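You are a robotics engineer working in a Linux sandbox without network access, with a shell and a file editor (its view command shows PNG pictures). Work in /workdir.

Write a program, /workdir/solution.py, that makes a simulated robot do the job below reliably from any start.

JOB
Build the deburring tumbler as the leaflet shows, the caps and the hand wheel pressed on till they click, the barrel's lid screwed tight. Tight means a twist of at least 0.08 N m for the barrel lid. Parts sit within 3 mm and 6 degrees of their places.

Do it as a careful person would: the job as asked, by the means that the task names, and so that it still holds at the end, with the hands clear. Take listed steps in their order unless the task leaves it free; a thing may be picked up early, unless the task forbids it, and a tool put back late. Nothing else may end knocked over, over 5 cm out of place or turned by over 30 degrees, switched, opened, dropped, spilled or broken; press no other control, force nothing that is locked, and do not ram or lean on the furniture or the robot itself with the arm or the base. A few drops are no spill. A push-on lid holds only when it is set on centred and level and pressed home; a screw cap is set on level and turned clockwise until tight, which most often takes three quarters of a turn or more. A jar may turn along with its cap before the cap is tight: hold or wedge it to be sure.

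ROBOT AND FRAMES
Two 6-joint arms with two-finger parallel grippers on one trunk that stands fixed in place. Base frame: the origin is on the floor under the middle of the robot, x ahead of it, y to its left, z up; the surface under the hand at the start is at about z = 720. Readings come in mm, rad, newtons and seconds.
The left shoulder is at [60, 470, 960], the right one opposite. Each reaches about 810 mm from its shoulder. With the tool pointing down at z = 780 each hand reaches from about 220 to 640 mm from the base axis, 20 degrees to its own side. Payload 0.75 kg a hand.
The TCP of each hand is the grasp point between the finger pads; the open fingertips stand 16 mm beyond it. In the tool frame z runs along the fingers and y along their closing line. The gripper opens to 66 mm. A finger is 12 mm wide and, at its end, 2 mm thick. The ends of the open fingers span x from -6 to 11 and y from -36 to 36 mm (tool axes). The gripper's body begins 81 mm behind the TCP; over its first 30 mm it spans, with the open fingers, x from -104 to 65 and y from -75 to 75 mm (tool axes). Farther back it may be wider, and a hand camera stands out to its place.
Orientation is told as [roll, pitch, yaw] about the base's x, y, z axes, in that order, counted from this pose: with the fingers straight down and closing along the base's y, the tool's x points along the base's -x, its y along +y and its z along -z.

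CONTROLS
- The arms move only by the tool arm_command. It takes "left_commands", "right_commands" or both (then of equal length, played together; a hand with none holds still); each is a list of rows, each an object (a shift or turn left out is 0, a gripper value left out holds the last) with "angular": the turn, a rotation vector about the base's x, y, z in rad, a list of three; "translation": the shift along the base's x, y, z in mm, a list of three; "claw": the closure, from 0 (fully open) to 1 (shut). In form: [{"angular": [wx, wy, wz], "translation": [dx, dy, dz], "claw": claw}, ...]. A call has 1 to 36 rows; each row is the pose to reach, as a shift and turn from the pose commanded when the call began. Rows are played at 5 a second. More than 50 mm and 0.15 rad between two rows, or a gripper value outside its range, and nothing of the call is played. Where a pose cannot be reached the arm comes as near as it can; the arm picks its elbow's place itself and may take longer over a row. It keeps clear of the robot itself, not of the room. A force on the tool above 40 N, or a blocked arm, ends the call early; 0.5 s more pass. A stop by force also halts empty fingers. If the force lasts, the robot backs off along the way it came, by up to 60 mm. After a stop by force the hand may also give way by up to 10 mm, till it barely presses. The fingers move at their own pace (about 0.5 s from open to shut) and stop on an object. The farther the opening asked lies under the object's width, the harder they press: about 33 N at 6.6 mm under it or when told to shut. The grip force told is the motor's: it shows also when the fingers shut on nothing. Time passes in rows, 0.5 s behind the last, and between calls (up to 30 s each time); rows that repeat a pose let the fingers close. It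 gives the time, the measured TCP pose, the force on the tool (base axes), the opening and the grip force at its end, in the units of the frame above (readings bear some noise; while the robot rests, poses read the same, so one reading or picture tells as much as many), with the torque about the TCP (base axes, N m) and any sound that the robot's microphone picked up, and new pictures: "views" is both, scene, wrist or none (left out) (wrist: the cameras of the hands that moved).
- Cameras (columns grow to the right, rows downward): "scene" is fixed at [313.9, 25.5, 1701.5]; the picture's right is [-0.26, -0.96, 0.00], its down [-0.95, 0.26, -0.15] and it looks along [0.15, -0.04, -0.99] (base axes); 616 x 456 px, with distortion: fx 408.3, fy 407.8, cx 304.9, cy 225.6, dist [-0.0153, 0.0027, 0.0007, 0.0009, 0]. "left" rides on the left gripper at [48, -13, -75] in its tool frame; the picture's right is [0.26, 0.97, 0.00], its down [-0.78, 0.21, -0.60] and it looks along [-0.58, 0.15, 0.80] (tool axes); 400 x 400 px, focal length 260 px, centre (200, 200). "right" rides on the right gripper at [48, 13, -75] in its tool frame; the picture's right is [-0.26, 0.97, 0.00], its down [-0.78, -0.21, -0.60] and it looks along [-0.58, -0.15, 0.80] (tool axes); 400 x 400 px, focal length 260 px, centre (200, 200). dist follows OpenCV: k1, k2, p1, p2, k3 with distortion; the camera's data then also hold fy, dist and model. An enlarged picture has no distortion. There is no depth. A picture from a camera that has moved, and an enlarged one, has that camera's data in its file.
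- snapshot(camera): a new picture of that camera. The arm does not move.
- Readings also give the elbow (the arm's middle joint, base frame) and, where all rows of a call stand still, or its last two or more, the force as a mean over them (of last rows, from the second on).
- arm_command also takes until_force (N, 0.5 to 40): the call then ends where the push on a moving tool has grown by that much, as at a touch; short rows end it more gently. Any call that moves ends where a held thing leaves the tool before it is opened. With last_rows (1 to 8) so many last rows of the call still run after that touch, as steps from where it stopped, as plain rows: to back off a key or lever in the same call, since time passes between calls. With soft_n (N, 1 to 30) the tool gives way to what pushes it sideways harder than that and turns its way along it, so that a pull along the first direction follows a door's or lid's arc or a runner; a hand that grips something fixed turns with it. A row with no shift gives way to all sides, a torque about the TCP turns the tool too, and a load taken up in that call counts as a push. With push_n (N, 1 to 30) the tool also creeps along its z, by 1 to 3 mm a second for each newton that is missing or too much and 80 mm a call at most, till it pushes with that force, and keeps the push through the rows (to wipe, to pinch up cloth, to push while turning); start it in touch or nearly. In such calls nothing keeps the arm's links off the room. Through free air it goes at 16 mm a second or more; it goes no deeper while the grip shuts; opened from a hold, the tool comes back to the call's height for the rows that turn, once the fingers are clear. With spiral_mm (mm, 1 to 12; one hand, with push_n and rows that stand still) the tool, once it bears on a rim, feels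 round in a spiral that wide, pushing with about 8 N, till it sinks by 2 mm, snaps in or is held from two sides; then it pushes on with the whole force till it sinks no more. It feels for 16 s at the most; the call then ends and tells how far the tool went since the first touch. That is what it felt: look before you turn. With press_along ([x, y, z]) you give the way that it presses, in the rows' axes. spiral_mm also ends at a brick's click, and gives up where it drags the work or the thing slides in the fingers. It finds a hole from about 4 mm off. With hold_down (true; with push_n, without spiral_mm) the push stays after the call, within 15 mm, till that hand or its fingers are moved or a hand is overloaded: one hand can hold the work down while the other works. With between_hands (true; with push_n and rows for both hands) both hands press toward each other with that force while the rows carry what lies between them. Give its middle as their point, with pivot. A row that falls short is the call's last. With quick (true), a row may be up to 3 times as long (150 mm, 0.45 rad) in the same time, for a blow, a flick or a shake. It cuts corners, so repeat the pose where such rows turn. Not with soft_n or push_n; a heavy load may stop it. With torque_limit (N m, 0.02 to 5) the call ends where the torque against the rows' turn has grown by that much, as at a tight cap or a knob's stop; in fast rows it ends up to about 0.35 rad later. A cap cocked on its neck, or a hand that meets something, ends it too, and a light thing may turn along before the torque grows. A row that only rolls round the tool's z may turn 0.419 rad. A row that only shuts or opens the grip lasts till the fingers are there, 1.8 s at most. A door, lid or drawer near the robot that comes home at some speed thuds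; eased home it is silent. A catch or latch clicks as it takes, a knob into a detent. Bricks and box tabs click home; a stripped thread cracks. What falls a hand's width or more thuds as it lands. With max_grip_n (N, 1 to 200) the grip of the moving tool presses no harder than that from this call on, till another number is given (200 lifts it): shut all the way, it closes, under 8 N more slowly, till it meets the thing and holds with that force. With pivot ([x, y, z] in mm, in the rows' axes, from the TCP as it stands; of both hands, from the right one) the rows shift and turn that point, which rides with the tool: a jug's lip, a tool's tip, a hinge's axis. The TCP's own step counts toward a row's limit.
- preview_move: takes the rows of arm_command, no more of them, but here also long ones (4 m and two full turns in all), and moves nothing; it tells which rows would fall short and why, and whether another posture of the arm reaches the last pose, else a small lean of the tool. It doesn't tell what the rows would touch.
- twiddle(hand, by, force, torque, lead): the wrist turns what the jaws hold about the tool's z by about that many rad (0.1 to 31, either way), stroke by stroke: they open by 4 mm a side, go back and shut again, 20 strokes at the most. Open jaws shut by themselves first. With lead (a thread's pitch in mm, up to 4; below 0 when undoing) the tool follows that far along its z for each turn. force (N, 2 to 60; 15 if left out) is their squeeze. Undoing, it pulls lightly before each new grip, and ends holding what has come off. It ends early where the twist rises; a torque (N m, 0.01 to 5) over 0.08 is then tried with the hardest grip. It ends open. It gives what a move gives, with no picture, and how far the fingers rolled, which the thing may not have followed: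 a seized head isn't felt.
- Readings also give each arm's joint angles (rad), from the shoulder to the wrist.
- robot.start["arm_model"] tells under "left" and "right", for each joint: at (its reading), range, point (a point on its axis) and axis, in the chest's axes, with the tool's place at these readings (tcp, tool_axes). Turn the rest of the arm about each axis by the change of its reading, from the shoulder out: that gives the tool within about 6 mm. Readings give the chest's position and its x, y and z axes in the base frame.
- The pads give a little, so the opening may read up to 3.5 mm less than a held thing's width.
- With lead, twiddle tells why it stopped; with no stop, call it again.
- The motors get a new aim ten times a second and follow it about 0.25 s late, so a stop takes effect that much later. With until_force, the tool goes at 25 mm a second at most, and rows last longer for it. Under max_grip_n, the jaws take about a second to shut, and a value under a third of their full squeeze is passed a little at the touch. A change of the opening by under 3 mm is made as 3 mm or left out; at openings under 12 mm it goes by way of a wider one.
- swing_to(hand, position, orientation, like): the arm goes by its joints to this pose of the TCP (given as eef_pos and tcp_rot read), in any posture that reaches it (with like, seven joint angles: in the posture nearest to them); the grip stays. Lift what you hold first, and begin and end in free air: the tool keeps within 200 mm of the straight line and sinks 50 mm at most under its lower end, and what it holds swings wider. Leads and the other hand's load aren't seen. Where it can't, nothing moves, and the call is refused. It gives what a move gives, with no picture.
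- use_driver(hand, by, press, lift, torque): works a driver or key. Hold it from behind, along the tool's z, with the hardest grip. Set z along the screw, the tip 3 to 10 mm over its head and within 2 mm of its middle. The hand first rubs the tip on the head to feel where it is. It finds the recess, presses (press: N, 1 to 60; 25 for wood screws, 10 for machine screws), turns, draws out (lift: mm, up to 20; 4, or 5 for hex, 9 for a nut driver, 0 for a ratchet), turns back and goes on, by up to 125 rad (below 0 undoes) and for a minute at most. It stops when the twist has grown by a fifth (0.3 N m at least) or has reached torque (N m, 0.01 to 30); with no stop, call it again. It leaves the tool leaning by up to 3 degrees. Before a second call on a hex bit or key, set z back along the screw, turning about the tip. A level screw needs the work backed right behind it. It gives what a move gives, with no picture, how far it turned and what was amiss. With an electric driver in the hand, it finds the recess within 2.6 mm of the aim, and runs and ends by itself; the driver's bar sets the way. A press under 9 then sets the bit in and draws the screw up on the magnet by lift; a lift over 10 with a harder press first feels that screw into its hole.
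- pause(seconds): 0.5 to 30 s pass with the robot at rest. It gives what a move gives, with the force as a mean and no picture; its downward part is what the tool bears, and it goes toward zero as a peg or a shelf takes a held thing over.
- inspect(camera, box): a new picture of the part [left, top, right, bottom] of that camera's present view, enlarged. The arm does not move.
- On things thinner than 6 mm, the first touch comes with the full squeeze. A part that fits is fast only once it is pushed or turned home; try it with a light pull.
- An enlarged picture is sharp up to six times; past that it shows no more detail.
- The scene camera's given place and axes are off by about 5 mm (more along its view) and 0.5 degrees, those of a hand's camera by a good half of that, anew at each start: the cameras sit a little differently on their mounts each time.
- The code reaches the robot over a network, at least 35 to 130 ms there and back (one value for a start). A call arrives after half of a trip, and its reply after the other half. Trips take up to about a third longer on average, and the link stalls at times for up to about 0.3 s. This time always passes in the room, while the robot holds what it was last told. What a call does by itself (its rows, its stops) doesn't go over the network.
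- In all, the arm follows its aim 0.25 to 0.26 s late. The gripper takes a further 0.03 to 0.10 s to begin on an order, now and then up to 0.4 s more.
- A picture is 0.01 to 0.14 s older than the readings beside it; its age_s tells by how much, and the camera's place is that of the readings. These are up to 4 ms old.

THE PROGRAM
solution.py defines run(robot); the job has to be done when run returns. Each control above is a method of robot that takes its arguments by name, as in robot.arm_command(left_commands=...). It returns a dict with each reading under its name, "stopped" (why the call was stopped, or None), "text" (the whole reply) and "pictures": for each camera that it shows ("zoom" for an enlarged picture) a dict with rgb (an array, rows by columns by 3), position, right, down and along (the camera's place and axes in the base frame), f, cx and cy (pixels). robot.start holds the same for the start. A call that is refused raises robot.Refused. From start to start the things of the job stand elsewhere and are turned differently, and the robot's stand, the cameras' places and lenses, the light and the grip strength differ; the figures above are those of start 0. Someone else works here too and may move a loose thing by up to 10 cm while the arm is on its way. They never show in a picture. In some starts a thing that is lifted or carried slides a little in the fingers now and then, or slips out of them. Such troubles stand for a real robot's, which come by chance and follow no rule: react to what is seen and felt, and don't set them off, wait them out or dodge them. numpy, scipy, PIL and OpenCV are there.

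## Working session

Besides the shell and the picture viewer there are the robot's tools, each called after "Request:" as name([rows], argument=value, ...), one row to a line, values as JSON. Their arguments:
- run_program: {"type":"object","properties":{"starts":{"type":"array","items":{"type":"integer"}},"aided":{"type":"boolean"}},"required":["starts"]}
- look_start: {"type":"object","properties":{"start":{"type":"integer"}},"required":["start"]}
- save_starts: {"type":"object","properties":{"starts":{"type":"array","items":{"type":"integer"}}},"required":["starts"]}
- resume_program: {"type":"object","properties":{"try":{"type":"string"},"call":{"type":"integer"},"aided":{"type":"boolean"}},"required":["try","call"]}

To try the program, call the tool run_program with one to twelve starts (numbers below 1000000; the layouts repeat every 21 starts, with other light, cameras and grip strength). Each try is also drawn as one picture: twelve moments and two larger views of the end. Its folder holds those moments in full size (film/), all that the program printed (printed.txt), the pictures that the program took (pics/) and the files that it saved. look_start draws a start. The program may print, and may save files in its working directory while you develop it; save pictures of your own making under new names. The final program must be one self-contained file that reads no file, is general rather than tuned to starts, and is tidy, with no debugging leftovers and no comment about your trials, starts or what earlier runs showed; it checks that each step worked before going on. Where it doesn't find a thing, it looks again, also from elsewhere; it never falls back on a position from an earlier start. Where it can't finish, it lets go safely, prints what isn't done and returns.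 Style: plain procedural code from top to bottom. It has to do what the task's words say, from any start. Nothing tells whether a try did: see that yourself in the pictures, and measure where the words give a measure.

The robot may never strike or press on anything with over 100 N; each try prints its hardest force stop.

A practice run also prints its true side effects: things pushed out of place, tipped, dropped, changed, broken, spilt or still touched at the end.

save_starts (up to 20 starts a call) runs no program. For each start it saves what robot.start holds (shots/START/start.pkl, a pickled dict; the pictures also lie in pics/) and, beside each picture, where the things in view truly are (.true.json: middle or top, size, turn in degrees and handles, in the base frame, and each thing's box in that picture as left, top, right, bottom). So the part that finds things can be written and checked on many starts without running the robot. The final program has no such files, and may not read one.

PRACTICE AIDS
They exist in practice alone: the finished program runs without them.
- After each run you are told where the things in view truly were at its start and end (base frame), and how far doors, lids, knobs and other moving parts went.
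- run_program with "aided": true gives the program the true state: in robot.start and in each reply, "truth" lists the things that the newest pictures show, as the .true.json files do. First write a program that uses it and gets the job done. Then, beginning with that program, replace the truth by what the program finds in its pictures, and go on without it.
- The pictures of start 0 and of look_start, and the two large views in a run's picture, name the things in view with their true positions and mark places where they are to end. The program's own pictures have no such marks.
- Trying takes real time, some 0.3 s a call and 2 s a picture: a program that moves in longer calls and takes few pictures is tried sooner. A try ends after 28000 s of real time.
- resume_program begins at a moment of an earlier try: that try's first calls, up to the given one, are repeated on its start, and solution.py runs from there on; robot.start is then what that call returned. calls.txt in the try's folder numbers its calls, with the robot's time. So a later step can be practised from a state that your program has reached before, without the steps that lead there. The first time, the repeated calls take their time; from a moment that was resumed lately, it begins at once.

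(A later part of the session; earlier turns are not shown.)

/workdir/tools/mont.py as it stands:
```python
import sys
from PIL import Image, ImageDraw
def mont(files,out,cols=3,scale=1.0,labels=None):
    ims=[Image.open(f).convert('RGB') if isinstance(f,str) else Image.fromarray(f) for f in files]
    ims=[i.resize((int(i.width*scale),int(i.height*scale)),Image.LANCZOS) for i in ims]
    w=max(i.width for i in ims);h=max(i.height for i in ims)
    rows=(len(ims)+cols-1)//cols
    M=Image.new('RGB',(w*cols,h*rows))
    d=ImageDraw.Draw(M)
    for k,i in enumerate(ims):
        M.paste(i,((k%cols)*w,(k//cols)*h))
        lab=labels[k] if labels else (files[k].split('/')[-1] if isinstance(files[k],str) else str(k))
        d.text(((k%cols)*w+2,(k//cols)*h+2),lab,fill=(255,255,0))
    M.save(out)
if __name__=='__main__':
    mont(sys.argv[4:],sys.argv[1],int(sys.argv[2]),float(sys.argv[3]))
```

```bash
cd /workdir; cat src/g_room.py src/h_planning.py
```

```text
# ---------------------------------------------------------------- keeping clear of things

def cloud(shape):
    """Points all over a shape's surface."""
    if not hasattr(shape, "cloud"):
        points, gap = [], float(np.clip(shape.radius / 12, 3, 9))
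        for body in shape.bodies:
            for a, b, c in body[ConvexHull(body).simplices]:
                count = int(max(norm(b - a), norm(c - a), norm(c - b)) / gap) + 1
                u, v = np.nonzero(np.add.outer(np.arange(count + 1), np.arange(count + 1)) <= count)
                points.append(a + np.outer(u, b - a) / count + np.outer(v, c - a) / count)
        points = np.vstack(points)
        shape.cloud = np.vstack([points[np.unique(np.round(points / gap), axis=0, return_index=True)[1]], *shape.bodies])
    return shape.cloud


def carrier(name):
    while name is not None and name not in HANDS:
        name = S.things[name].parent
    return name


def obstacles(hand, ignore=()):
    """Shape, inverse pose and middle of everything that does not move with this hand."""
    return [(thing.shape, inverse(place(name)), middle(name)) for name, thing in S.things.items()
            if thing.shape and carrier(name) != hand and name not in ignore]


def gap_to(points, things, most=40.0):
    """How near the points come to the things, up to a limit."""
    low, high = points.min(0), points.max(0)
    for shape, back, centre in things:
        if norm(centre - np.clip(centre, low, high)) < shape.radius + most:
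            near = points[((points - centre) ** 2).sum(1) < (shape.radius + max(most, 0)) ** 2]
            if len(near):
                local = apply(back, near)
                most = min([most] + [(local @ planes[:, :3].T + planes[:, 3]).max(1).min() for planes in shape.solids])
    return float(most)


def table_top():
    return place("table")[2, 3]


def hand_gaps(tool, width, things):
    """The room around the fingers and around the rest of the hand, in a pose of the tool."""
    fingers, body = apply(tool, cloud(finger_shape(round(width)))), apply(tool, cloud(HAND))
    return gap_to(fingers, things), min(gap_to(body, things), body[:, 2].min() - table_top())


def load_of(hand):
    return [name for name, thing in S.things.items() if thing.shape and carrier(name) == hand and name != hand
            and name != hand + " fingers"]


def travel(hand, target, claw=None, pace=30.0):
    """Goes to a pose in free air, on the lowest arc that keeps clear of everything."""
    take_aim(hand)
    arm = S.arms[hand]
    goal = joints_for(hand, target, np.zeros(6))
    points = np.vstack([cloud(HAND), cloud(finger_shape(round(arm.width))), cloud(finger_shape(66))]
                       + [apply(inverse(place(hand)) @ place(name), cloud(S.things[name].shape)) for name in load_of(hand)])
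    things = obstacles(hand)

    def room(joints):
        moved = apply(forward(arm, joints + arm.offsets), points)
        return min(gap_to(moved, things, 30), moved[:, 2].min() - table_top())

    shares = np.linspace(0, 1, 25)
    onward = np.clip((shares - 0.08) / 0.84, 0, 1)
    needed = np.minimum(22, np.minimum(room(arm.joints) + shares * 100, room(goal) + (1 - shares) * 100) - 3)
    best = None
    for lift in (0, 0.05, 0.1, 0.16, 0.24, 0.34):
        path = arm.joints + np.outer(onward if lift else shares, goal - arm.joints)
        path[:, 1] -= lift * np.sqrt(np.clip(np.minimum(shares, 1 - shares) / 0.25, 0, 1))
        short = max(need - room(joints) for joints, need in zip(path[1:-1], needed[1:-1]))
        if best is None or short < best[0]:
            best = short, path
        if short <= 0:
            break
    if best[0] > 14:
        raise Trouble(f"the {hand} arm has no free way to {np.round(target[:3, 3])}")
    follow(hand, best[1], pace, claw)


def park(hand):
    side = np.sign(S.arms[hand].shoulder[1])
    travel(hand, pose(S.arms[hand].shoulder + [270, -40 * side, 0], aimed(0, 0)))


def gaze(hand, point, rotation, distance):
    """The tool's pose, with these axes, whose camera looks straight at the point."""
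    camera = pose(rotation=rotation) @ S.things[hand + " camera"].local
    return pose(point - camera[:3, 2] * distance - camera[:3, 3], rotation)


def easy_posture(hand, tool, reach=593.0, near=np.zeros(6)):
    """Joints for a pose well within reach, or None."""
    joints = posture(S.arms[hand], tool, near, reach, 0.005)
    return None if joints is None or abs(joints[3]) > 2.2 or joints[2] > 2.62 else joints

# ---------------------------------------------------------------- choosing a grip

PAD = np.array([3.9, 0.0, 10.0])
LYING = pose(rotation=np.c_[Z, -Y, X])


def kind(name):
    return name.split()[0]


def grips(height, azimuth, tilts, width, frame=np.eye(4), cost=0.0, short=0.0, skews=(0,)):
    """Ways to hold a part, the best first: the tool's pose in the part's frame.

    The pads are at the given height, short of the part's axis by so much.  With a skew the hand comes in askew,
    and the part turns to face the fingers as they close.
    """
    result = []
    for skew in skews:
        for tilt in tilts:
            rotation = aimed(azimuth * DEG, tilt * DEG)
            tool = pose(Z * height - turn(Z * azimuth * DEG) @ X * short - rotation @ PAD, rotation)
            result.append(SimpleNamespace(
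                tool=inverse(frame) @ tool, approach=inverse(frame) @ pose(rotation=turn(Z * skew * DEG)) @ tool,
                width=width, opening=min(66, width + 14 + abs(skew) / 3), tilt=tilt,
                cost=cost + abs(tilt - tilts[0]) / 60 + abs(skew) / 8))
    return result


SIDES = {"drive": 1, "idle": 1}
ROUND = ("wheel", "barrel", "lid")
FITTING_GRIPS = {
    "pan": grips(18.5, 180, (10, 0, 20), 57),
    "block": grips(33, 180, (25, 20, 30), 24),
    "drive": grips(0, 180, (15, 5, 25, 35, 40, 45), 18, LYING) + grips(0, 0, (0, 10, -10), 18, LYING, 1),
    "idle": grips(0, 180, (15, 5, 25, 35, 40, 45), 18, LYING) + grips(0, 0, (0, 10, -10), 18, LYING, 1),
    "cap": grips(9.5, 180, (20, 15, 10, 25), 30),
    "wheel": grips(13, 180, (-25, -20, -30, -15, -35), 40),
    "barrel": grips(62, 180, (65, 60, 70, 75), 56),
    "lid": grips(9, 180, (45, 50, 40), 33)}
MOVING_GRIPS = {
    "pan": grips(18.5, 180, (10, 0, 20, 30, 40), 57),
    "block": grips(36, 180, (20, 10, 0, 30, 40, 50), 24) + grips(27, 90, (20, 10, 0, 30, 40, 50), 16)
    + grips(40, 180, (50, 58), 24, cost=1.5, short=3, skews=(0, 12, -12, 24, -24))
    + grips(29, 90, (48, 55), 16, cost=1.5, short=5, skews=(0, 12, -12, 24, -24)),
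    "cap": grips(9.5, 180, (10, 0, 20, 30, 40), 30) + grips(9.5, 90, (10, 0, 20, 30, 40), 22),
    "wheel": grips(13, 180, (10, 0, 20, 30, 40), 40),
    "barrel": grips(70, 180, (40, 30, 20, 50, 60, 65), 56) + grips(76, 180, (65, 60, 70), 56, cost=1.5, short=4)
    + grips(78, 180, (65, 70), 56, cost=3, short=10),
    "lid": grips(9, 180, (10, 0, 20, 30, 40), 33)}


def symmetries(hand, name, frame):
    """Turns about its axis that leave a part as it is; of a standing round part, those that face the arm."""
    angles = np.array([0, np.pi][:SIDES.get(kind(name), 2)])
    if kind(name) in ROUND and frame[2, 2] > 0.7:
        angles = bearing(hand, frame[:3, 3]) - heading(-frame[:3, 0]) + np.arange(-6, 7) * 15 * DEG
    return [pose(rotation=turn(Z * angle)) for angle in angles]


def backed(tool, distance):
    return shifted(tool, -tool[:3, 2] * distance)


def strain(hand, tool):
    """How awkward it is for the arm to come to a pose and to lift from it; infinite if it cannot."""
    joints, postures = np.zeros(6), []
    for at in (backed(tool, 40), tool, shifted(tool, Z * 40)):
        joints = easy_posture(hand, at, near=joints)
        if joints is None:
            return np.inf
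        postures.append(joints)
    span = norm(apply(tool, S.arms[hand].wrist) - S.arms[hand].shoulder)
    stretch = max(0, span - 560) / 30 + max(0, postures[1][1] - 1.1) * 15
    return 0.4 * abs(postures[1][3]) + np.ptp(postures, axis=0)[3] + 0.25 * abs(joints[5]) + stretch


def crowding(hand, name, tool, opening):
    """How near the hand comes to other things at a grip and on the way in; infinite if too near."""
    things = obstacles(hand, [name] + [other + part for other in HANDS for part in ("", " fingers")])
    fingers, body = np.min([hand_gaps(backed(tool, back), opening, things) for back in (0, 20, 40)], axis=0)
    return np.inf if fingers < 1 or body < 5 else 4 / fingers + 10 / body


def easiest(hand, name, frame, tool, opening):
    """The effort of a grip on a part in the given pose, and which of the part's like sides to take."""
    options = [(strain(hand, frame @ change @ tool), change) for change in symmetries(hand, name, frame)]
    best = np.inf, None
    for effort, change in sorted(options, key=lambda option: option[0]):
        if effort < best[0]:
            effort += crowding(hand, name, frame @ change @ tool, opening)
            best = min(best, (effort, change), key=lambda option: option[0])
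    return best


def choose(hands, name, start, goal, choices):
    """The best way to take a part from one pose to another with one grip, or None."""
    best = None
    for hand in hands:
        for grip in choices:
            effort, taken = easiest(hand, name, start, grip.approach, grip.opening)
            effort += grip.cost
            if effort < (best.effort if best else np.inf):
                more, put = easiest(hand, name, goal, grip.tool, grip.width + 5)
                if effort + more < (best.effort if best else np.inf):
                    best = SimpleNamespace(effort=effort + more, hand=hand, grip=grip, taken=taken, goal=goal @ put)
    return best


def free_spots(name):
    """Poses on the table between the base and the robot with room around them, the best first."""
    things = obstacles("", [name] + [hand + part for hand in HANDS for part in ("", " fingers")])
    spots = []
    for x in range(-90, 211, 30):
        for y in (-120, -140) if x < 120 else (-120, -80, -40, 0):
            frame = place("base") @ pose([x, y, 0])
            room = gap_to(apply(frame, cloud(S.things[name].shape)), things)
            if room > 12:
                spots.append((-room + abs(x) / 30, frame))
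    return [frame for _, frame in sorted(spots, key=lambda spot: spot[0])]


def choose_detour(hand, name, goal):
    """The best way to put a part where the hand can take it on to its goal, or None."""
    best, found = None, 0
    for spot in free_spots(name):
        for yaw in (0, 25, -25, 50, -50) if kind(name) not in ROUND else (0,):
            stage = spot @ pose(rotation=turn(Z * yaw * DEG))
            onward = choose([hand], name, stage, goal, FITTING_GRIPS[kind(name)])
            plan = onward and choose(HANDS, name, place(name), stage, MOVING_GRIPS[kind(name)])
            if plan:
                plan.effort += onward.effort
                found += 1
                best = plan if best is None or plan.effort < best.effort else best
        if found >= 8:
            break
    return best
```

```bash
cd /workdir; cat src/i_handling.py src/j_fitting.py
```

```text
# ---------------------------------------------------------------- picking up and putting down

def look(camera, names, zoom=False):
    """Takes a picture and fits the named things in it.  Gives each one's share of edges found."""
    view = snapshot(camera)
    if camera in HANDS:
        observe(view, camera + " fingers")
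    return {name: observe(view, name) for name in names}


def take(name, plan):
    """Picks a part up, after a last look at it."""
    hand, grip = plan.hand, plan.grip
    relabel(name, plan.taken)
    travel(hand, backed(place(name) @ grip.approach, 40), claw=0.0)
    loosen(name, spread([2, 2, 0], [0, 0, 3]))
    look(hand, [name])
    set_claw(hand, grip.opening)
    move(hand, backed(place(name) @ grip.approach, 28))
    move(hand, place(name) @ grip.approach, 10)
    trim(hand, place(name) @ grip.approach)
    look(hand, [name])
    set_claw(hand, 0)
    hold(hand, name, grip)
    move(hand, shifted(place(hand), Z * 30))
    check_hold(hand, name)


def check_hold(hand, name, others=()):
    """Looks at a held part, which may have slid in the fingers."""
    view = snapshot(hand)
    observe(view, hand + " fingers")
    for other in others:
        observe(view, other)
    down = place(hand)[2, :3] * [1, 0, 1]
    for slide, swing in ((1.5, 1.5), (4, 7)):
        shake(name, spread([slide / 4, 0.1, slide / 4], [0.2, swing, 0.2]), np.r_[down * slide, 0, 0, 0])
        if (observe(view, name, 0.5) or 0) >= 0.5:
            return True
    return False


def let_go(hand, name, parent, opening):
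    """Opens the fingers, backs away and looks at the part."""
    relax(hand)
    set_claw(hand, opening)
    adopt(name, parent)
    move(hand, backed(place(hand), 35))
    loosen(name, spread(1, 1.5))


def put_down(name, plan):
    """Stands a held part on the table."""
    hand, goal = plan.hand, tool_for(name, plan.goal)
    travel(hand, shifted(goal, Z * 25))
    move(hand, shifted(goal, Z * 4), 10)
    trim(hand, shifted(goal, Z * 4), 2.0)
    move(hand, shifted(goal, Z * -1), 3)
    press(hand, [shifted(goal, Z * -2)], -2 * Z, place(name)[:3, 3])
    let_go(hand, name, "table", plan.grip.opening)
    local = S.things[name].local
    settle(name, "table", pose(local[:3, 3] * [1, 1, 0], turn_onto(local[:3, 2], Z) @ local[:3, :3]),
           spread([1.5, 1.5, 0.03], [0.03, 0.03, 2.5]))
    look(hand, [name])


def fetch(name, goal):
    """Takes a part in the right hand with a grip that reaches its goal, moving it nearer first if need be."""
    plan = choose(["right"], name, place(name), goal, FITTING_GRIPS[kind(name)])
    if plan is None or plan.effort > 4:
        detour = choose_detour("right", name, goal) if kind(name) in MOVING_GRIPS else None
        if detour and (plan is None or detour.effort < plan.effort + 2):
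            if detour.hand != "right":
                park("right")
            take(name, detour)
            put_down(name, detour)
            if detour.hand != "right":
                park(detour.hand)
            plan = choose(["right"], name, place(name), goal, FITTING_GRIPS[kind(name)])
    if plan is None:
        raise Trouble(f"no grip takes the {name} to its place")
    take(name, plan)
    return plan


def hold(hand, name, grip):
    """The part now rides in the hand, centred and squared by the fingers."""
    adopt(name, hand)
    thing, ideal = S.things[name], inverse(grip.tool)
    spot = apply(grip.tool, PAD)
    rotation = turn(Y * turn_vector(thing.local[:3, :3] @ ideal[:3, :3].T)[1]) @ ideal[:3, :3]
    thing.local = pose(apply(thing.local, spot) * [1, 0, 1] - rotation @ spot, rotation)
    about_pads = lever(thing.local, PAD)
    rows = np.zeros((6, len(S.covariance)))
    rows[:, thing.slot] = np.linalg.inv(about_pads) @ np.diag([1, 0, 1, 0, 1, 0]) @ about_pads
    rewrite(name, rows)
    shake(name, spread([0.4, 0.2, 0.4], [0.4, 0.7, 0.4]))


def shake(name, sigma, slide=np.zeros(6)):
    """A held part may have moved by this much about the pads, in the tool's axes."""
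    thing = S.things[name]
    root = np.linalg.solve(lever(thing.local, PAD), np.c_[np.diag(sigma), slide])
    S.covariance[thing.slot, thing.slot] += root @ root.T


def tool_for(name, goal):
    """The pose of the hand that brings its part to the goal."""
    return goal @ inverse(S.things[name].local)


def calibrate(hand):
    """Learns the arm's and its camera's errors from several views of the base."""
    centre = apply(place("base"), [0, 0, 20])
    for azimuth, spin, distance in ((0, 0, 270), (0.5, 0, 215), (-0.5, 0, 215), (0, 0.3, 200)):
        for tilt in np.arange(0, 0.8, 0.1):
            tool = gaze(hand, centre, aimed(bearing(hand, centre) + azimuth, tilt, spin), distance)
            if easy_posture(hand, tool, 580) is not None and min(hand_gaps(tool, 66, obstacles(hand))) > 25:
                travel(hand, tool)
                look(hand, ["base"])
                break

# ---------------------------------------------------------------- fitting parts
# A part is lowered leaning and a little beside its place, so that one edge dips in.  It is then slid along till
# that edge meets its wall, where the rest follows.  Shifts, leans (degrees) and forces are in the base's axes.

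def posed(name, goal, shift, lean=(0, 0)):
    """The tool's pose that holds a part so far from its goal, with its top leaning toward x and y."""
    rotation = turn(np.array([-lean[1], lean[0], 0]) * DEG)
    return tool_for(name, place("base") @ pose(goal[:3, 3] + shift, rotation @ goal[:3, :3]))


def offset(name, goal):
    return (inverse(place("base")) @ place(name))[:3, 3] - goal[:3, 3]


def hover(name, goal, shift, lean, way=Z):
    """Brings a held part to just before its place, and looks at both."""
    travel("right", posed(name, goal, shift + way * 22, lean))
    move("right", posed(name, goal, shift + way * 3, lean))
    say("held", check_hold("right", name, ["base"]))
    trim("right", posed(name, goal, shift, lean), 1.2)
    say("hover", offset(name, goal))


def guide(name, goal, shift, lean=(0, 0), force=(0, 0, 0)):
    """Leads a held part on while pushing it.  Gives how far it then is from its goal."""
    press("right", [posed(name, goal, shift, lean)], place("base")[:3, :3] @ force, place(name)[:3, 3])
    say("guide", shift, force, "->", offset(name, goal), place("base")[:3, :3].T @ S.readings["right_contact_force"])
    return offset(name, goal)


def sink(name, goal, side, lean):
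    """Sinks the pan or a block into its hollow.  Tells whether it went in."""
    lean = np.array([-lean[0], side * lean[1]])
    hover(name, goal, np.array([2.5, -2.5 * side, 15]), lean)
    guide(name, goal, [2.5, -2.5 * side, 9], lean)
    guide(name, goal, [2.5, -2.5 * side, 8], lean, [0, 0, -3])
    guide(name, goal, [-2, 1.5 * side, 7], lean, [-1, 2.5 * side, -3.5])
    if guide(name, goal, [-1, side, 3], lean / 2, [0, side, -3.5])[2] > 7:
        return False
    return guide(name, goal, [0, 0, -1], force=[0, 0, -5])[2] < 3.5


def lay_roller(name, goal):
    lean = np.array([-7, 0])
    hover(name, goal, np.array([4.0, 0, 25]), lean)
    guide(name, goal, [4, 0, 12], lean)
    guide(name, goal, [-2.5, 0, 11], lean)
    guide(name, goal, [-2, 0, 1])
    return guide(name, goal, [0, 0, -1], force=[0, 0, -3])[2] < 2.5


def poise(name, goal, shift, lean, above=0.0):
    """Brings a held part to an exact pose, by way of one a little higher."""
    guide(name, goal, np.array(shift) + Z * above, lean)
    trim("right", posed(name, goal, shift, lean), (0.8, 0.8, 0.8))
    say("poise", offset(name, goal))


def heard(sound):
    return any(line.startswith("heard") and sound in line for line in S.readings["text"].splitlines())


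def click_cap(name, goal, side):
    lean = np.array([0, 14 * side])
    hover(name, goal, np.array([0, 3.0 * side, 16]), lean)
    poise(name, goal, [0, 3 * side, 9.3], lean, 2)
    poise(name, goal, [0, -1.8 * side, 9.3], lean, 0.5)
    guide(name, goal, [0, -2 * side, 6], lean * -0.15)
    if guide(name, goal, [0, -side, 3])[2] > 7:
        return False
    poise(name, goal, [0, 0, 3.5], (0, 0))
    guide(name, goal, [0, 0, -1], force=[0, 0, -3])
    look("right", [name])
    say(true(name))
    for force in range(6, 34, 3):
        guide(name, goal, [0, 0, -1 - force / 10], force=[0, 0, -force])
        if heard("snap"):
            return True
        if norm(S.readings["right_contact_force"]) > 35:
            return False
    return False


def brace_roller():
    """The left hand grips the drive roller, far from the wheel."""
    spot, things, options = apply(place("base"), [-30, -21, 47.3]), obstacles("left", ["drive"]), []
    for spin in (90, -90):
        for tilt in range(30, 61, 5):
            rotation = place("base")[:3, :3] @ aimed(90 * DEG, tilt * DEG, spin * DEG)
            tool = pose(spot - rotation @ PAD, rotation)
            fingers, body = hand_gaps(tool, 28, things)
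            if fingers > 0.5 and body > 8:
                options.append((strain("left", tool) + tilt / 30, spin, tool))
    effort, _, tool = min(options, key=lambda option: option[:2])
    local = inverse(place("base")) @ tool
    travel("left", backed(tool, 45), claw=1 - 28 / 66)
    look("left", ["base", "drive"])
    move("left", backed(place("base") @ local, 14))
    look("left", ["base", "drive"])
    trim("left", backed(place("base") @ local, 14))
    move("left", place("base") @ local, 5)
    trim("left", place("base") @ local)
    set_claw("left", 0)
    relax("left")


def push_together(forces, points, drift):
    """Each hand pushes with its force, and both make up for a drift of what they hold."""
    aims = {}
    for hand, force, point in zip(HANDS, forces, points):
        arm = S.arms[hand]
        arm.wish = joints_for(hand, shifted(forward(arm, arm.wish + arm.offsets) @ S.things[hand].local, -drift), arm.wish)
        arm.bias = bias_for(arm, place("base")[:3, :3] @ force, point)
        aims[hand] = at_rest(arm, arm.wish) + arm.bias
    count = int(abs(aims["left"] - S.arms["left"].aim).max() / 0.008) + 2
    return command({hand: np.linspace(S.arms[hand].aim, aims[hand], count + 1)[1:] for hand in HANDS})


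def push_wheel(name, goal):
    lean = np.array([-10, 0])
    hover(name, goal, np.array([17, 0, 1.5]), lean, X)
    guide(name, goal, [11.5, 0, 1.5], lean)
    guide(name, goal, [9, 0, -0.5], lean)
    guide(name, goal, [6, 0, -0.5])
    poise(name, goal, [2, 0, 0], (0, 0))
    spy()
    brace_roller()
    relax("right")
    points, R = (apply(place("left"), PAD), place(name)[:3, 3]), place("base")[:3, :3]
    snapped = False
    for force in range(2, 32, 2):
        side = min(force, 10)
        down = min(3 + force / 2 + 1.2 * (force - side), 28)
        pad = apply(inverse(place("base")) @ place("left"), PAD) - [-30, -21, 47.3]
        drift = R @ ((pad + offset(name, goal)) * [0, 0.5, 0])
        reply = push_together(([side, 0, -down], [-force, 0, -1]), points, drift)
        lead = difference(forward(S.arms["left"], S.arms["left"].aim), S.arms["left"].told)
        say(force, down, offset(name, goal), apply(inverse(place("base")) @ place("left"), PAD) - [-30, -21, 47.3], norm(lead[:3]),
            R.T @ S.readings["right_contact_force"], R.T @ S.readings["left_contact_force"], true("block 4")[18:60])
        snapped |= heard("snap")
        if reply["stopped"] or norm(offset(name, goal)) > 7:
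            break
    spy()
    push_together(np.zeros((2, 3)), points, np.zeros(3))
    set_claw("left", 28)
    move("left", backed(place("left"), 45))
    return snapped
```

```bash
cd /workdir; cat dev/dev.py dev/load.py dev/rec.py; for f in common e5 e7 e8; do echo "## $f"; cat exp/$f.py; done; cat tools/build.py tools/log.sh tools/feas.py; ls runs; ls runs/023_start3
```

```text
"""development harness: loads the sources, records calls"""
import glob,sys,pickle,json,time,os
sys.path[:0]=['/workdir/dev','/workdir/tools']
from PIL import Image
import rec
np.set_printoptions(linewidth=200,suppress=True,precision=2)
BT=pose([491,-110,720],turn([0,0,-135*DEG]))
LOG=open('dev.txt','w') if '/runs/' in os.getcwd() else sys.stdout
def say(*a): print(f'[{getattr(S.robot,"n",0)}]',*a,file=LOG,flush=True)
def fmt(d): return str(np.r_[d[:3],d[3:]/DEG].round(2))
def overlay(view,items,blockers=(),k=2,gam=.8,col=(255,0,255),crop=None):
    im=cv2.resize((255*(np.clip(view.image,0,255)/255)**gam).astype(np.uint8),None,fx=k,fy=k,interpolation=cv2.INTER_CUBIC)
    A=[]
    for it in items:
        if isinstance(it,str): sh,pl,bl=S.things[it].shape,place(it),in_the_way(view,it)
        else: (sh,pl),bl=it,list(blockers)
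        P=visible_edges(view,sh,pl,bl)[0]
        for u in project(view,P):
            cv2.circle(im,tuple(np.round(((u+.5)*k-.5)*16).astype(int)),8,col,-1,cv2.LINE_AA,4);A.append(u*k)
    if crop and A:
        A=np.array(A);lo=np.maximum(A.min(0)-crop,0).astype(int);hi=(A.max(0)+crop).astype(int);im=im[lo[1]:hi[1],lo[0]:hi[0]]
    return im
def shot(view,names,tag='',k=2):
    view.place=place(view.camera+' camera')
    Image.fromarray(overlay(view,names,k=k)).save(f'o{S.robot.n:04d}{tag}.jpg',quality=88)
def from_truth(truth):
    """puts the parts where the truth says"""
    kinds={'chip pan':'pan','bearing block':'block','drive roller':'drive','idle roller':'idle','tumbler barrel':'barrel','bearing cap':'cap','hand wheel':'wheel','barrel lid':'lid','tumbler base':'base'}
    n={}
    for t in truth:
        k=kinds.get(t['name'])
        if not k: continue
        n[k]=n.get(k,0)+1;name=f'{k} {n[k]}' if k in('block','cap') else k
        c=np.array(t['centre']);R=turn(Z*t['yaw']*DEG)
        if k in('drive','idle'):
            a=turn(Z*(t['yaw']+90)*DEG)@X
            if a@BT[:3,0]<0:a=-a
            T=pose(c-a*(11 if k=='drive' else 0)-TABLE*Z,np.c_[Z,np.cross(a,Z),a]);sg=spread([.3,.6,.6],[.6,.1,.1])
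        else: T=pose([c[0],c[1],0],R);sg=spread([.5,.5,.03],[.03,.03,.5])
        settle(name,'table',T,sg,SHAPES[k])
    for t in truth:
        if t['name']=='leaflet' and t['size'][0]>400:
            R=turn(Z*t['yaw']*DEG);settle('leaflet','table',pose(np.r_[t['centre'][:2],0]-R@Y*96.5,R),spread(1,.1),LEAFLET)
    if 'leaflet' not in S.things: settle('leaflet','table',pose(apply(BT,[10,200,0])-TABLE*Z,BT[:3,:3]),spread(1,.1),LEAFLET)
    a,b=S.things['drive'].local,S.things['idle'].local;c=(a[:3,3]+b[:3,3])/2
    settle('rest','table',pose([c[0],c[1],0],turn(Z*heading(a[:3,2]))),spread(1,.1),REST)
def checkpoint(tag):
    d={k:v for k,v in S.__dict__.items() if k!='robot'}
    for v in S.lenses.values(): v.maps={}
    pickle.dump((S.robot.n,d),open(f'cp_{tag}.pkl','wb'));say('checkpoint',tag)
def restore(robot,path):
    n,d=pickle.load(open(path,'rb'));S.__dict__.update(d);S.robot=robot;robot.n=n
    for name,t in S.things.items():
        k=name.split()[0]
        if k in SHAPES and t.shape: t.shape=SHAPES[k]
        if name.endswith('fingers'): t.shape=finger_shape(S.arms[k].width)
_observe=observe
def observe(view,name,*a,**k):
    c=view.camera+' camera';A=place(name);rel=inverse(place(c))@A;sd=np.sqrt(np.diag(doubt(name,c)))
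    sh=_observe(view,name,*a,**k)
    if 'fingers' not in name or (sh or 0)<.7: say('  obs',view.camera,int(view.focal),name,sh and round(sh,2),fmt(difference(place(name),place(c)@rel)),'sd',fmt(sd))
    view.seen=getattr(view,'seen',[])+[name]
    if '/runs/' in os.getcwd():
        if not hasattr(view,'n'): view.n=S.robot.n
        view.place=place(c);Image.fromarray(overlay(view,view.seen,k=2 if view.camera!='scene' else 2)).save(f'o{view.n:04d}.jpg',quality=85)
    return sh
def st(hand,T=None):
    r=S.readings
    return f"{hand} "+(fmt(difference(place(hand),T)) if T is not None else '')+f" F{r[hand+'_contact_force']} w{r[hand+'_grip_width']} g{r[hand+'_grip_force']} t{r['clock']}"
def extra(r): return [l for l in r['text'].split('\n') if not l.startswith(('left_','right_','clock','chest','truth','right joints','left joints','stops so far')) and l.strip()]
def inbase(name): return fmt(difference(inverse(place('base'))@place(name),np.eye(4)))

_command=command
def command(aims,claw=None,**o):
    r=_command(aims,claw,**o)
    e=extra(r)
    if e or r['stopped']: say('   !!',r['stopped'],e)
    return r
def true(name):
    """the truth of the nearest thing, in the base's frame"""
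    t=S.readings.get('truth') or []
    c=middle(name);b=[x for x in t if x['name']=='tumbler base']
    if not t: return ''
    x=min(t,key=lambda x:norm(np.array(x['centre'])-c))
    B=pose(np.array(b[0]['centre'])-10*Z,turn(Z*b[0]['yaw']*DEG)) if b else place('base')
    return f"TRUE {x['name']} {apply(inverse(B),x['centre']).round(1)} yaw {x['yaw']} tilt {x['tilt']} "+(f"base {b[0]['centre']} {b[0]['yaw']}" if b else '')
import glob
for _f in sorted(glob.glob('/workdir/src/*.py'))+['/workdir/dev/dev.py']: exec(compile(open(_f).read(),_f,'exec'))
from pics import loadpic
from mont import mont
S.balance={k:np.ones(3,np.float32) for k in('left','right','scene')}
S.robot=None
def runpics(d):
    L=rec.load(d);fs=sorted(glob.glob(d+'/pics/*.png'));groups={}
    for f in fs: groups.setdefault(f.split('/')[-1].split('_')[0],[]).append(f[:-4])
    groups=[groups[k] for k in sorted(groups,key=int)]
    i=0;state={}
    for n,name,kw,r in L:
        state=dict(state,**{k:v for k,v in r.items() if k!='pictures'})
        if r['pictures']:
            for c in r['pictures']:
                f=[f for f in groups[i] if f.endswith(c)][0]
                yield n,(kw['camera'] if c=='zoom' else c),c=='zoom',f,state
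            i+=1
"""development only: records every call and reply"""
import pickle,time,numpy as np
class Rec:
    def __init__(s,robot):
        s._r=robot; s.start=robot.start; s.Refused=robot.Refused; s.n=0; s.f=open('log.pkl','wb'); s._log('start',{},robot.start)
    def _log(s,name,kw,r):
        q={k:v for k,v in r.items() if k!='pictures'}
        q['pictures']={c:{k:v for k,v in p.items() if k!='rgb'} for c,p in r.get('pictures',{}).items()}
        pickle.dump((s.n,name,kw,q),s.f); s.f.flush()
    def __getattr__(s,name):
        fn=getattr(s._r,name)
        def call(**kw):
            s.n+=1
            r=fn(**kw); s._log(name,kw,r); return r
        return call
def load(d):
    out=[]
    with open(d+'/log.pkl','rb') as f:
        while True:
            try: out.append(pickle.load(f))
            except EOFError: return out
## common
def begin(robot):
    set_up(robot);from_truth(robot.start['truth'])
    if 'base' not in S.things: settle('base','table',shifted(BT,-TABLE*Z),spread([.5,.5,.03],[.03,.03,.5]),BASE)
    for h in HANDS: park(h)
    v=close_up('scene',apply(place('base'),corners([-280,-170,0],[260,170,0])))
    for n in ['base']+[n for n in S.things if n.split()[0] in SHAPES and n!='base']: observe(v,n)
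    calibrate('left');park('left');calibrate('right')
    for h in HANDS: say('offsets',S.arms[h].offsets/DEG,S.things[h+' camera'].local[:3,3])
## e5
def attempt(n,goal,fn,opening,*a):
    plan=fetch(n,place('base')@goal);say('====',n,st('right'),plan.grip.tilt)
    goal=inverse(place('base'))@plan.goal
    for k in range(3):
        ok=fn(n,goal,*a);look('right',[]);say('result',ok,true(n))
        if ok: break
        relax('right');move('right',shifted(place('right'),Z*15))
    let_go('right',n,'base',opening)
    if ok: settle(n,'base',goal,spread([.4,.4,.5],.5))
    look('right',['base',n]);say(inbase(n),true(n))
def run(robot):
    robot=rec.Rec(robot);begin(robot)
    attempt('pan',pose([0,0,10]),sink,66,-1,(1.5,2.5))
    bl=sorted([n for n in S.things if kind(n)=='block'],key=lambda n:-place(n)[:3,3]@place('base')[:3,1])
    for n,(x,y) in zip(bl,SOCKETS[::-1]): attempt(n,pose([x,y,10]),sink,30,np.sign(y),(6,4.5))
    checkpoint('blocks')
    attempt('drive',pose([0,-21,47.5])@LYING,lay_roller,26)
    attempt('idle',pose([0,21,47.5])@LYING,lay_roller,26)
    checkpoint('rollers')
    for k,(x,y) in enumerate(SOCKETS): attempt(f'cap {k+1}',pose([x,y,47]),click_cap,36,-np.sign(y))
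    checkpoint('caps')
## e7
def attempt(n,goal,fn,opening,*a):
    plan=fetch(n,place('base')@goal);say('====',n,st('right'),plan.grip.tilt)
    goal=inverse(place('base'))@plan.goal
    for k in range(4):
        ok=fn(n,goal,*a);look('right',[]);say('result',ok,true(n))
        if ok: break
        relax('right');move('right',shifted(place('right'),Z*15))
    let_go('right',n,'base',opening)
    if ok: settle(n,'base',goal,spread([.4,.4,.5],.5))
    look('right',['base',n]);say(inbase(n),true(n))
def run(robot):
    robot=rec.Rec(robot);restore(robot,'/workdir/runs/017_start3/cp_rollers.pkl');take_readings(robot.start)
    for n in ('drive','idle','pan'): say(true(n))
    for k,(x,y) in enumerate(SOCKETS): attempt(f'cap {k+1}',pose([x,y,47]),click_cap,36,np.sign(y))
    checkpoint('caps')
## e8
def spy():
    look('scene',[]);say('  ',true('wheel'),'|',true('drive')[:60],'|',true('block 4')[:60])
def run(robot):
    robot=rec.Rec(robot);restore(robot,'/workdir/runs/019_start3/cp_caps.pkl');take_readings(robot.start)
    n='wheel';goal=pose([91,-21,47.3])@LYING
    plan=fetch(n,place('base')@goal);say('====',n,st('right'),plan.grip.tilt)
    goal=inverse(place('base'))@plan.goal
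    ok=push_wheel(n,goal);look('right',[]);say('result',ok,true(n))
    let_go('right',n,'base',54)
    look('right',['base',n]);say(inbase(n),true(n));spy();park('left');park('right')
    checkpoint('wheel')
import sys,glob
s=''.join(open(f).read() for f in sorted(glob.glob('/workdir/src/*.py')))
if len(sys.argv)>1: s+='\n'+open('/workdir/dev/dev.py').read()+'\n'+''.join(open(f).read()+'\n' for f in sys.argv[1:])
compile(s,'solution.py','exec')
open('/workdir/solution.py','w').write(s)
#!/bin/bash
d=${2:-$(ls -d /workdir/runs/* | tail -n 1)}
echo $d; grep -v " obs " $d/dev.txt | sed 's/np.float64//g; s/base \[491.0, -110.0, 730.0\] -135.0//; s/ (0, 0, 0)//' | cut -c1-${W:-170} | tail -n ${1:-80}
exec(open('/workdir/dev/load.py').read())
import time
TR=pickle.load(open('/workdir/truth0.pkl','rb'))
def world(i):
    r=SimpleNamespace(start=pickle.load(open(f'/workdir/shots/{i}/start.pkl','rb')));set_up(r);from_truth(TR[i])
    if 'base' not in S.things: settle('base','table',shifted(BT,-TABLE*Z),spread([.5,.5,.03],[.03,.03,.5]),BASE)
def d(p): return 'None' if p is None else f"{p.hand[0]} w{p.grip.width} t{p.grip.tilt} c{p.grip.cost:.1f} e{p.effort:.1f} "
def do(name,goal,hand='right'):
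    t=time.time();b=inverse(place('base'));s=f"{name}{apply(b,place(name)[:3,3])[:2].round()} "
    p=choose([hand],name,place(name),goal,FITTING_GRIPS[kind(name)])
    if p is None and kind(name) in MOVING_GRIPS:
        p=choose_detour(hand,name,goal);s+='via '+d(p)
        if p: s+=str(apply(b,p.goal[:3,3])[:2].round());p=choose([hand],name,p.goal,goal,FITTING_GRIPS[kind(name)])
    s+=d(p);settle(name,'base',b@goal,spread(1,1))
    return s+f'{time.time()-t:.1f}s'
if __name__=='__main__':
  for i in map(int,sys.argv[1:]):
    world(i);B=place('base');print('start',i)
    print('  ',do('pan',B@pose([0,0,10])))
    bl=sorted([n for n in S.things if kind(n)=='block'],key=lambda n:-place(n)[:3,3]@place('base')[:3,1])
    for n,(x,y) in zip(bl,SOCKETS[::-1]): print('  ',do(n,B@pose([x,y,8])))
    print('  ',do('drive',B@pose([0,-21,47])@LYING),do('idle',B@pose([0,21,47])@LYING))
    for k,(x,y) in enumerate(SOCKETS): print('  ',do(f'cap {k+1}',B@pose([x,y,47])))
    print('  ',do('wheel',B@pose([90,-21,47])@LYING))
    print('  ',do('barrel',B@pose([200,-110,28],turn(-Y*np.pi/2))))
002_start0
003_start0
004_start1
004_start19
005_start1
006_start0
006_start10
006_start4
007_start4
008_start1
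009_start1
010_start2
010_start7
011_start1
012_start1
013_start1
014_start3
015_start3
016_start3
017_start3
018_start3
019_start3
020_start3
021_start11
021_start3
021_start8
022_start3
023_start3
calls.txt
cp_wheel.pkl
dev.txt
film
film.png
log.pkl
o0391.jpg
o0395.jpg
o0398.jpg
o0401.jpg
o0414.jpg
o0416.jpg
o0439.jpg
o0443.jpg
pics
printed.txt
solution.py
```

```bash
cd /workdir; ls v | head -100; ls start0/pics; cat runs/023_start3/printed.txt | head -50; W=220 tools/log.sh 50
```

```text
a.png
b.png
feas.txt
lay.png
m.jpg
000_left.json
000_left.png
000_right.json
000_right.png
000_scene.json
000_scene.png
/workdir/runs/023_start3
[398] ==== wheel right  F[8.3, 4.9, -6.2] w38.8 g27.9 t518.8 -20
[401] held True
[402] hover [15.99 -0.04  1.88]
[403] guide [11.5, 0, 1.5] -> [12.18  0.18 -0.56] [4.45 1.22 1.3 ]
[404] guide [9, 0, -0.5] -> [ 8.1  -0.01 -1.11] [3.89 0.51 5.2 ]
[405] guide [6, 0, -0.5] -> [ 4.62  1.77 -0.88] [2.9  0.51 5.6 ]
[406] guide [2. 0. 0.] -> [1.3  0.85 0.12] [ 4.1   0.16 -0.5 ]
[411] poise [ 1.54 -0.39 -0.08]
[412]    TRUE hand wheel [ 99.  -21.2  49. ] yaw -57.0 tilt 93  | TRUE drive roller [  7.1 -21.2  49. ] yaw 135.0 tilt 90 base | TRUE bearing cap [-75.  -21.2  54. ] yaw -135.0 tilt 4 base 
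[422] 2 4.0 [ 1.65 -0.49 -0.89] [ 1.25 -0.08 -0.4 ] 14.537002354016648 [ 2.12 -0.56 -1.1 ] [-0.8   5.73  2.7 ]  [-73.5 -21.2  33. ] yaw -135.0 tilt 3 bas
[423] 4 5.0 [ 1.73 -1.14 -1.13] [ 1.94 -0.26 -0.92] 25.949010443050774 [ 3.75 -0.48  0.5 ] [-2.84  2.68  5.8 ]  [-73.5 -21.2  33. ] yaw -135.0 tilt 1 bas
[424] 6 6.0 [ 1.62 -1.42 -0.69] [ 2.65 -0.28 -1.05] 38.57663722444816 [ 7.08 -1.39  1.5 ] [-6.77 -4.69  6.1 ]  [-73.5 -21.2  33. ] yaw -135.0 tilt 1 bas
[425] 8 7.0 [ 1.51 -1.62 -0.22] [ 3.09 -0.4  -1.16] 51.743720935310385 [10.26 -1.31  1.6 ] [-8.75 -7.1   8.1 ]  [-73.5 -21.2  33. ] yaw -135.0 tilt 1 bas
[426] 10 8.0 [ 1.47 -0.26 -0.45] [ 3.27  0.06 -1.01] 65.19365933092013 [13.37 -0.17 -0.99] [-9.82 -4.49  9.7 ]  [-73.5 -21.2  33. ] yaw -135.0 tilt 0 bas
[427] 12 11.4 [ 1.39  0.39 -0.33] [ 3.42  0.22 -1.3 ] 66.88034386269274 [15.42 -1.5  -0.69] [-10.13   2.44  14.8 ]  [-73.5 -21.2  33. ] yaw -135.0 tilt 1 bas
[428] 14 14.8 [1.3  0.47 0.11] [ 3.64  0.22 -1.53] 71.35859176264833 [17.54 -1.35 -2.69] [-8.09  6.48 18.39]  [-73.5 -21.2  33. ] yaw -135.0 tilt 1 bas
[429] 16 18.2 [ 1.09 -0.02  0.11] [ 3.74  0.03 -2.  ] 77.9382515806431 [17.83 -1.21 -4.49] [-6.91 11.23 20.59]  [-73.5 -21.2  33. ] yaw -135.0 tilt 1 bas
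[430] 18 21.6 [ 0.61 -0.77  0.88] [ 3.58 -0.16 -2.09] 86.49130724543546 [21.14  0.43  0.11] [-7.13 15.26 27.39]  [-73.5 -21.2  33. ] yaw -135.0 tilt 1 bas
[431]    !! None ['heard: snap']
[431] 20 25.0 [-0.43 -1.22  1.37] [ 4.03 -0.51 -2.1 ] 95.84381202808245 [19.88 -1.98 -3.19] [-7.69 12.57 31.59]  [-73.5 -21.2  33. ] yaw -135.0 tilt 2 bas
[432] 22 28 [-1.02 -2.27  1.78] [ 3.66 -1.16 -2.35] 104.64602003768942 [22.99 -2.11 -5.69] [-8.8   5.64 37.29]  [-74.2 -21.9  33. ] yaw -135.0 tilt 2 bas
[433] 24 28 [-1.36 -3.23  2.23] [ 3.56 -1.87 -2.02] 104.14555173557598 [26.95 -2.1  -4.89] [-11.08  -9.15  35.4 ]  [-74.2 -21.9  33. ] yaw -135.0 tilt 3 bas
[434]    !! stopped in row 4 (left hand): the force on the tool passed its limit at 40 N (the readings are from after the stop); the commanded pose is now the measured one ['stopped in row 4 (left hand): the force on the
[434] 26 28 [-1.43 -2.73  2.05] [ 0.54 -2.19  0.13] 22.551284845223194 [0.92 0.36 1.3 ] [-1.25 -6.37  1.8 ]  [-74.2 -21.9  33. ] yaw -135.0 tilt 4 bas
[435]    TRUE hand wheel [ 96.9 -23.3  50. ] yaw -42.0 tilt 89  | TRUE drive roller [  7.1 -22.6  49. ] yaw 138.0 tilt 89 base | TRUE bearing block [-74.2 -21.9  33. ] yaw -135.0 tilt 4 bas
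[439] result True TRUE hand wheel [ 98.3 -16.3  49. ] yaw -47.0 tilt 90 
[443] [ 91.23 -20.5   47.45   0.85  90.33  -0.16] TRUE hand wheel [ 98.3 -21.9  47. ] yaw 135.0 tilt 90 
[444]    TRUE hand wheel [ 98.3 -21.9  47. ] yaw 135.0 tilt 90  | TRUE drive roller [  9.2 -21.9  47. ] yaw -45.0 tilt 90 base | TRUE bearing block [-72.8 -21.9  33. ] yaw -135.0 tilt 0 bas
[448] checkpoint wheel
```

View /workdir/runs/023_start3/film.png

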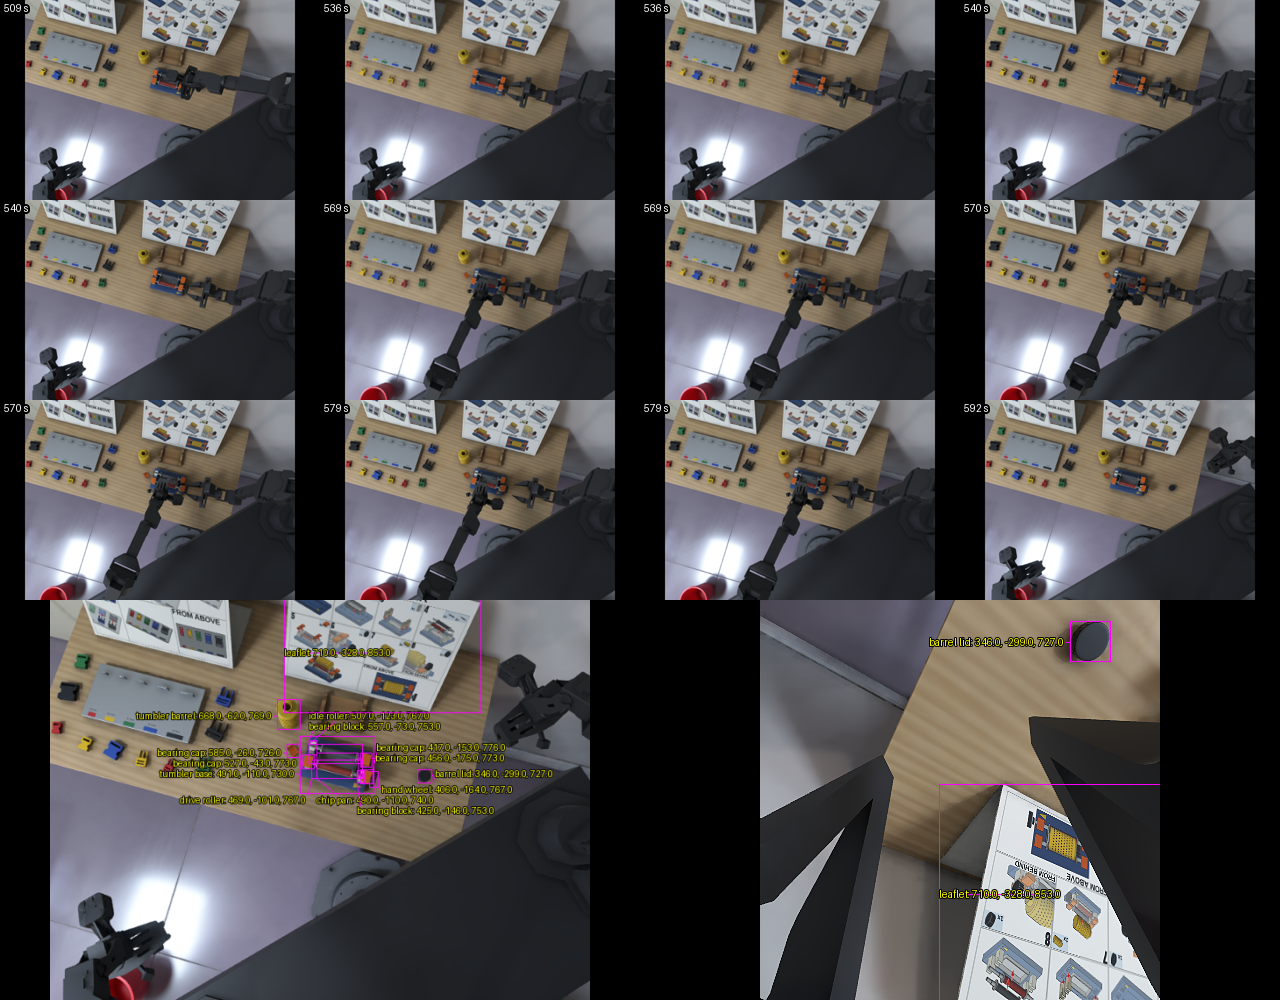

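View /workdir/start0/pics/000_scene.png

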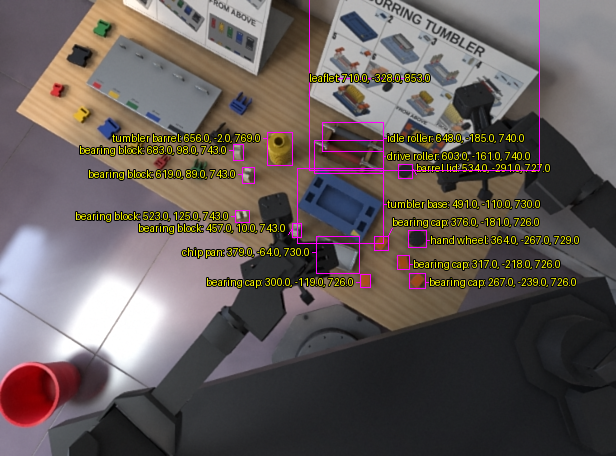

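```bash
cd /workdir; ls runs/002_start0/pics runs/003_start0/pics runs/004_start1/pics 2>/dev/null | head -80; ls pics | head
```

```text
runs/002_start0/pics:
000_left.json
000_left.png
000_right.json
000_right.png
000_scene.json
000_scene.png
001_zoom.json
001_zoom.png
002_zoom.json
002_zoom.png
003_zoom.json
003_zoom.png
004_zoom.json
004_zoom.png
005_zoom.json
005_zoom.png
006_zoom.json
006_zoom.png
007_zoom.json
007_zoom.png

runs/003_start0/pics:
000_left.json
000_left.png
000_right.json
000_right.png
000_scene.json
000_scene.png
001_left.json
001_left.png
001_right.json
001_right.png
001_scene.json
001_scene.png
002_zoom.json
002_zoom.png
003_zoom.json
003_zoom.png
004_zoom.json
004_zoom.png
005_zoom.json
005_zoom.png
006_zoom.json
006_zoom.png
007_zoom.json
007_zoom.png
008_zoom.json
008_zoom.png

runs/004_start1/pics:
000_left.json
000_left.png
000_right.json
000_right.png
000_scene.json
000_scene.png
001_scene.json
001_scene.png
002_zoom.json
002_zoom.png
003_zoom.json
003_zoom.png
004_zoom.json
004_zoom.png
005_zoom.json
005_zoom.png
006_zoom.json
006_zoom.png
007_zoom.json
007_zoom.png
008_zoom.json
008_zoom.png
009_zoom.json
009_zoom.png
010_zoom.json
010_zoom.png
011_zoom.json
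011_zoom.png
012_zoom.json
```

```bash
cd /workdir; python3 tools/mont.py v/m.jpg 3 0.8 runs/003_start0/pics/00[2-8]_zoom.png runs/002_start0/pics/00[1-2]_zoom.png; python3 -c "
from PIL import Image; print(Image.open('v/m.jpg').size)"
```

```text
(1476, 1092)
```

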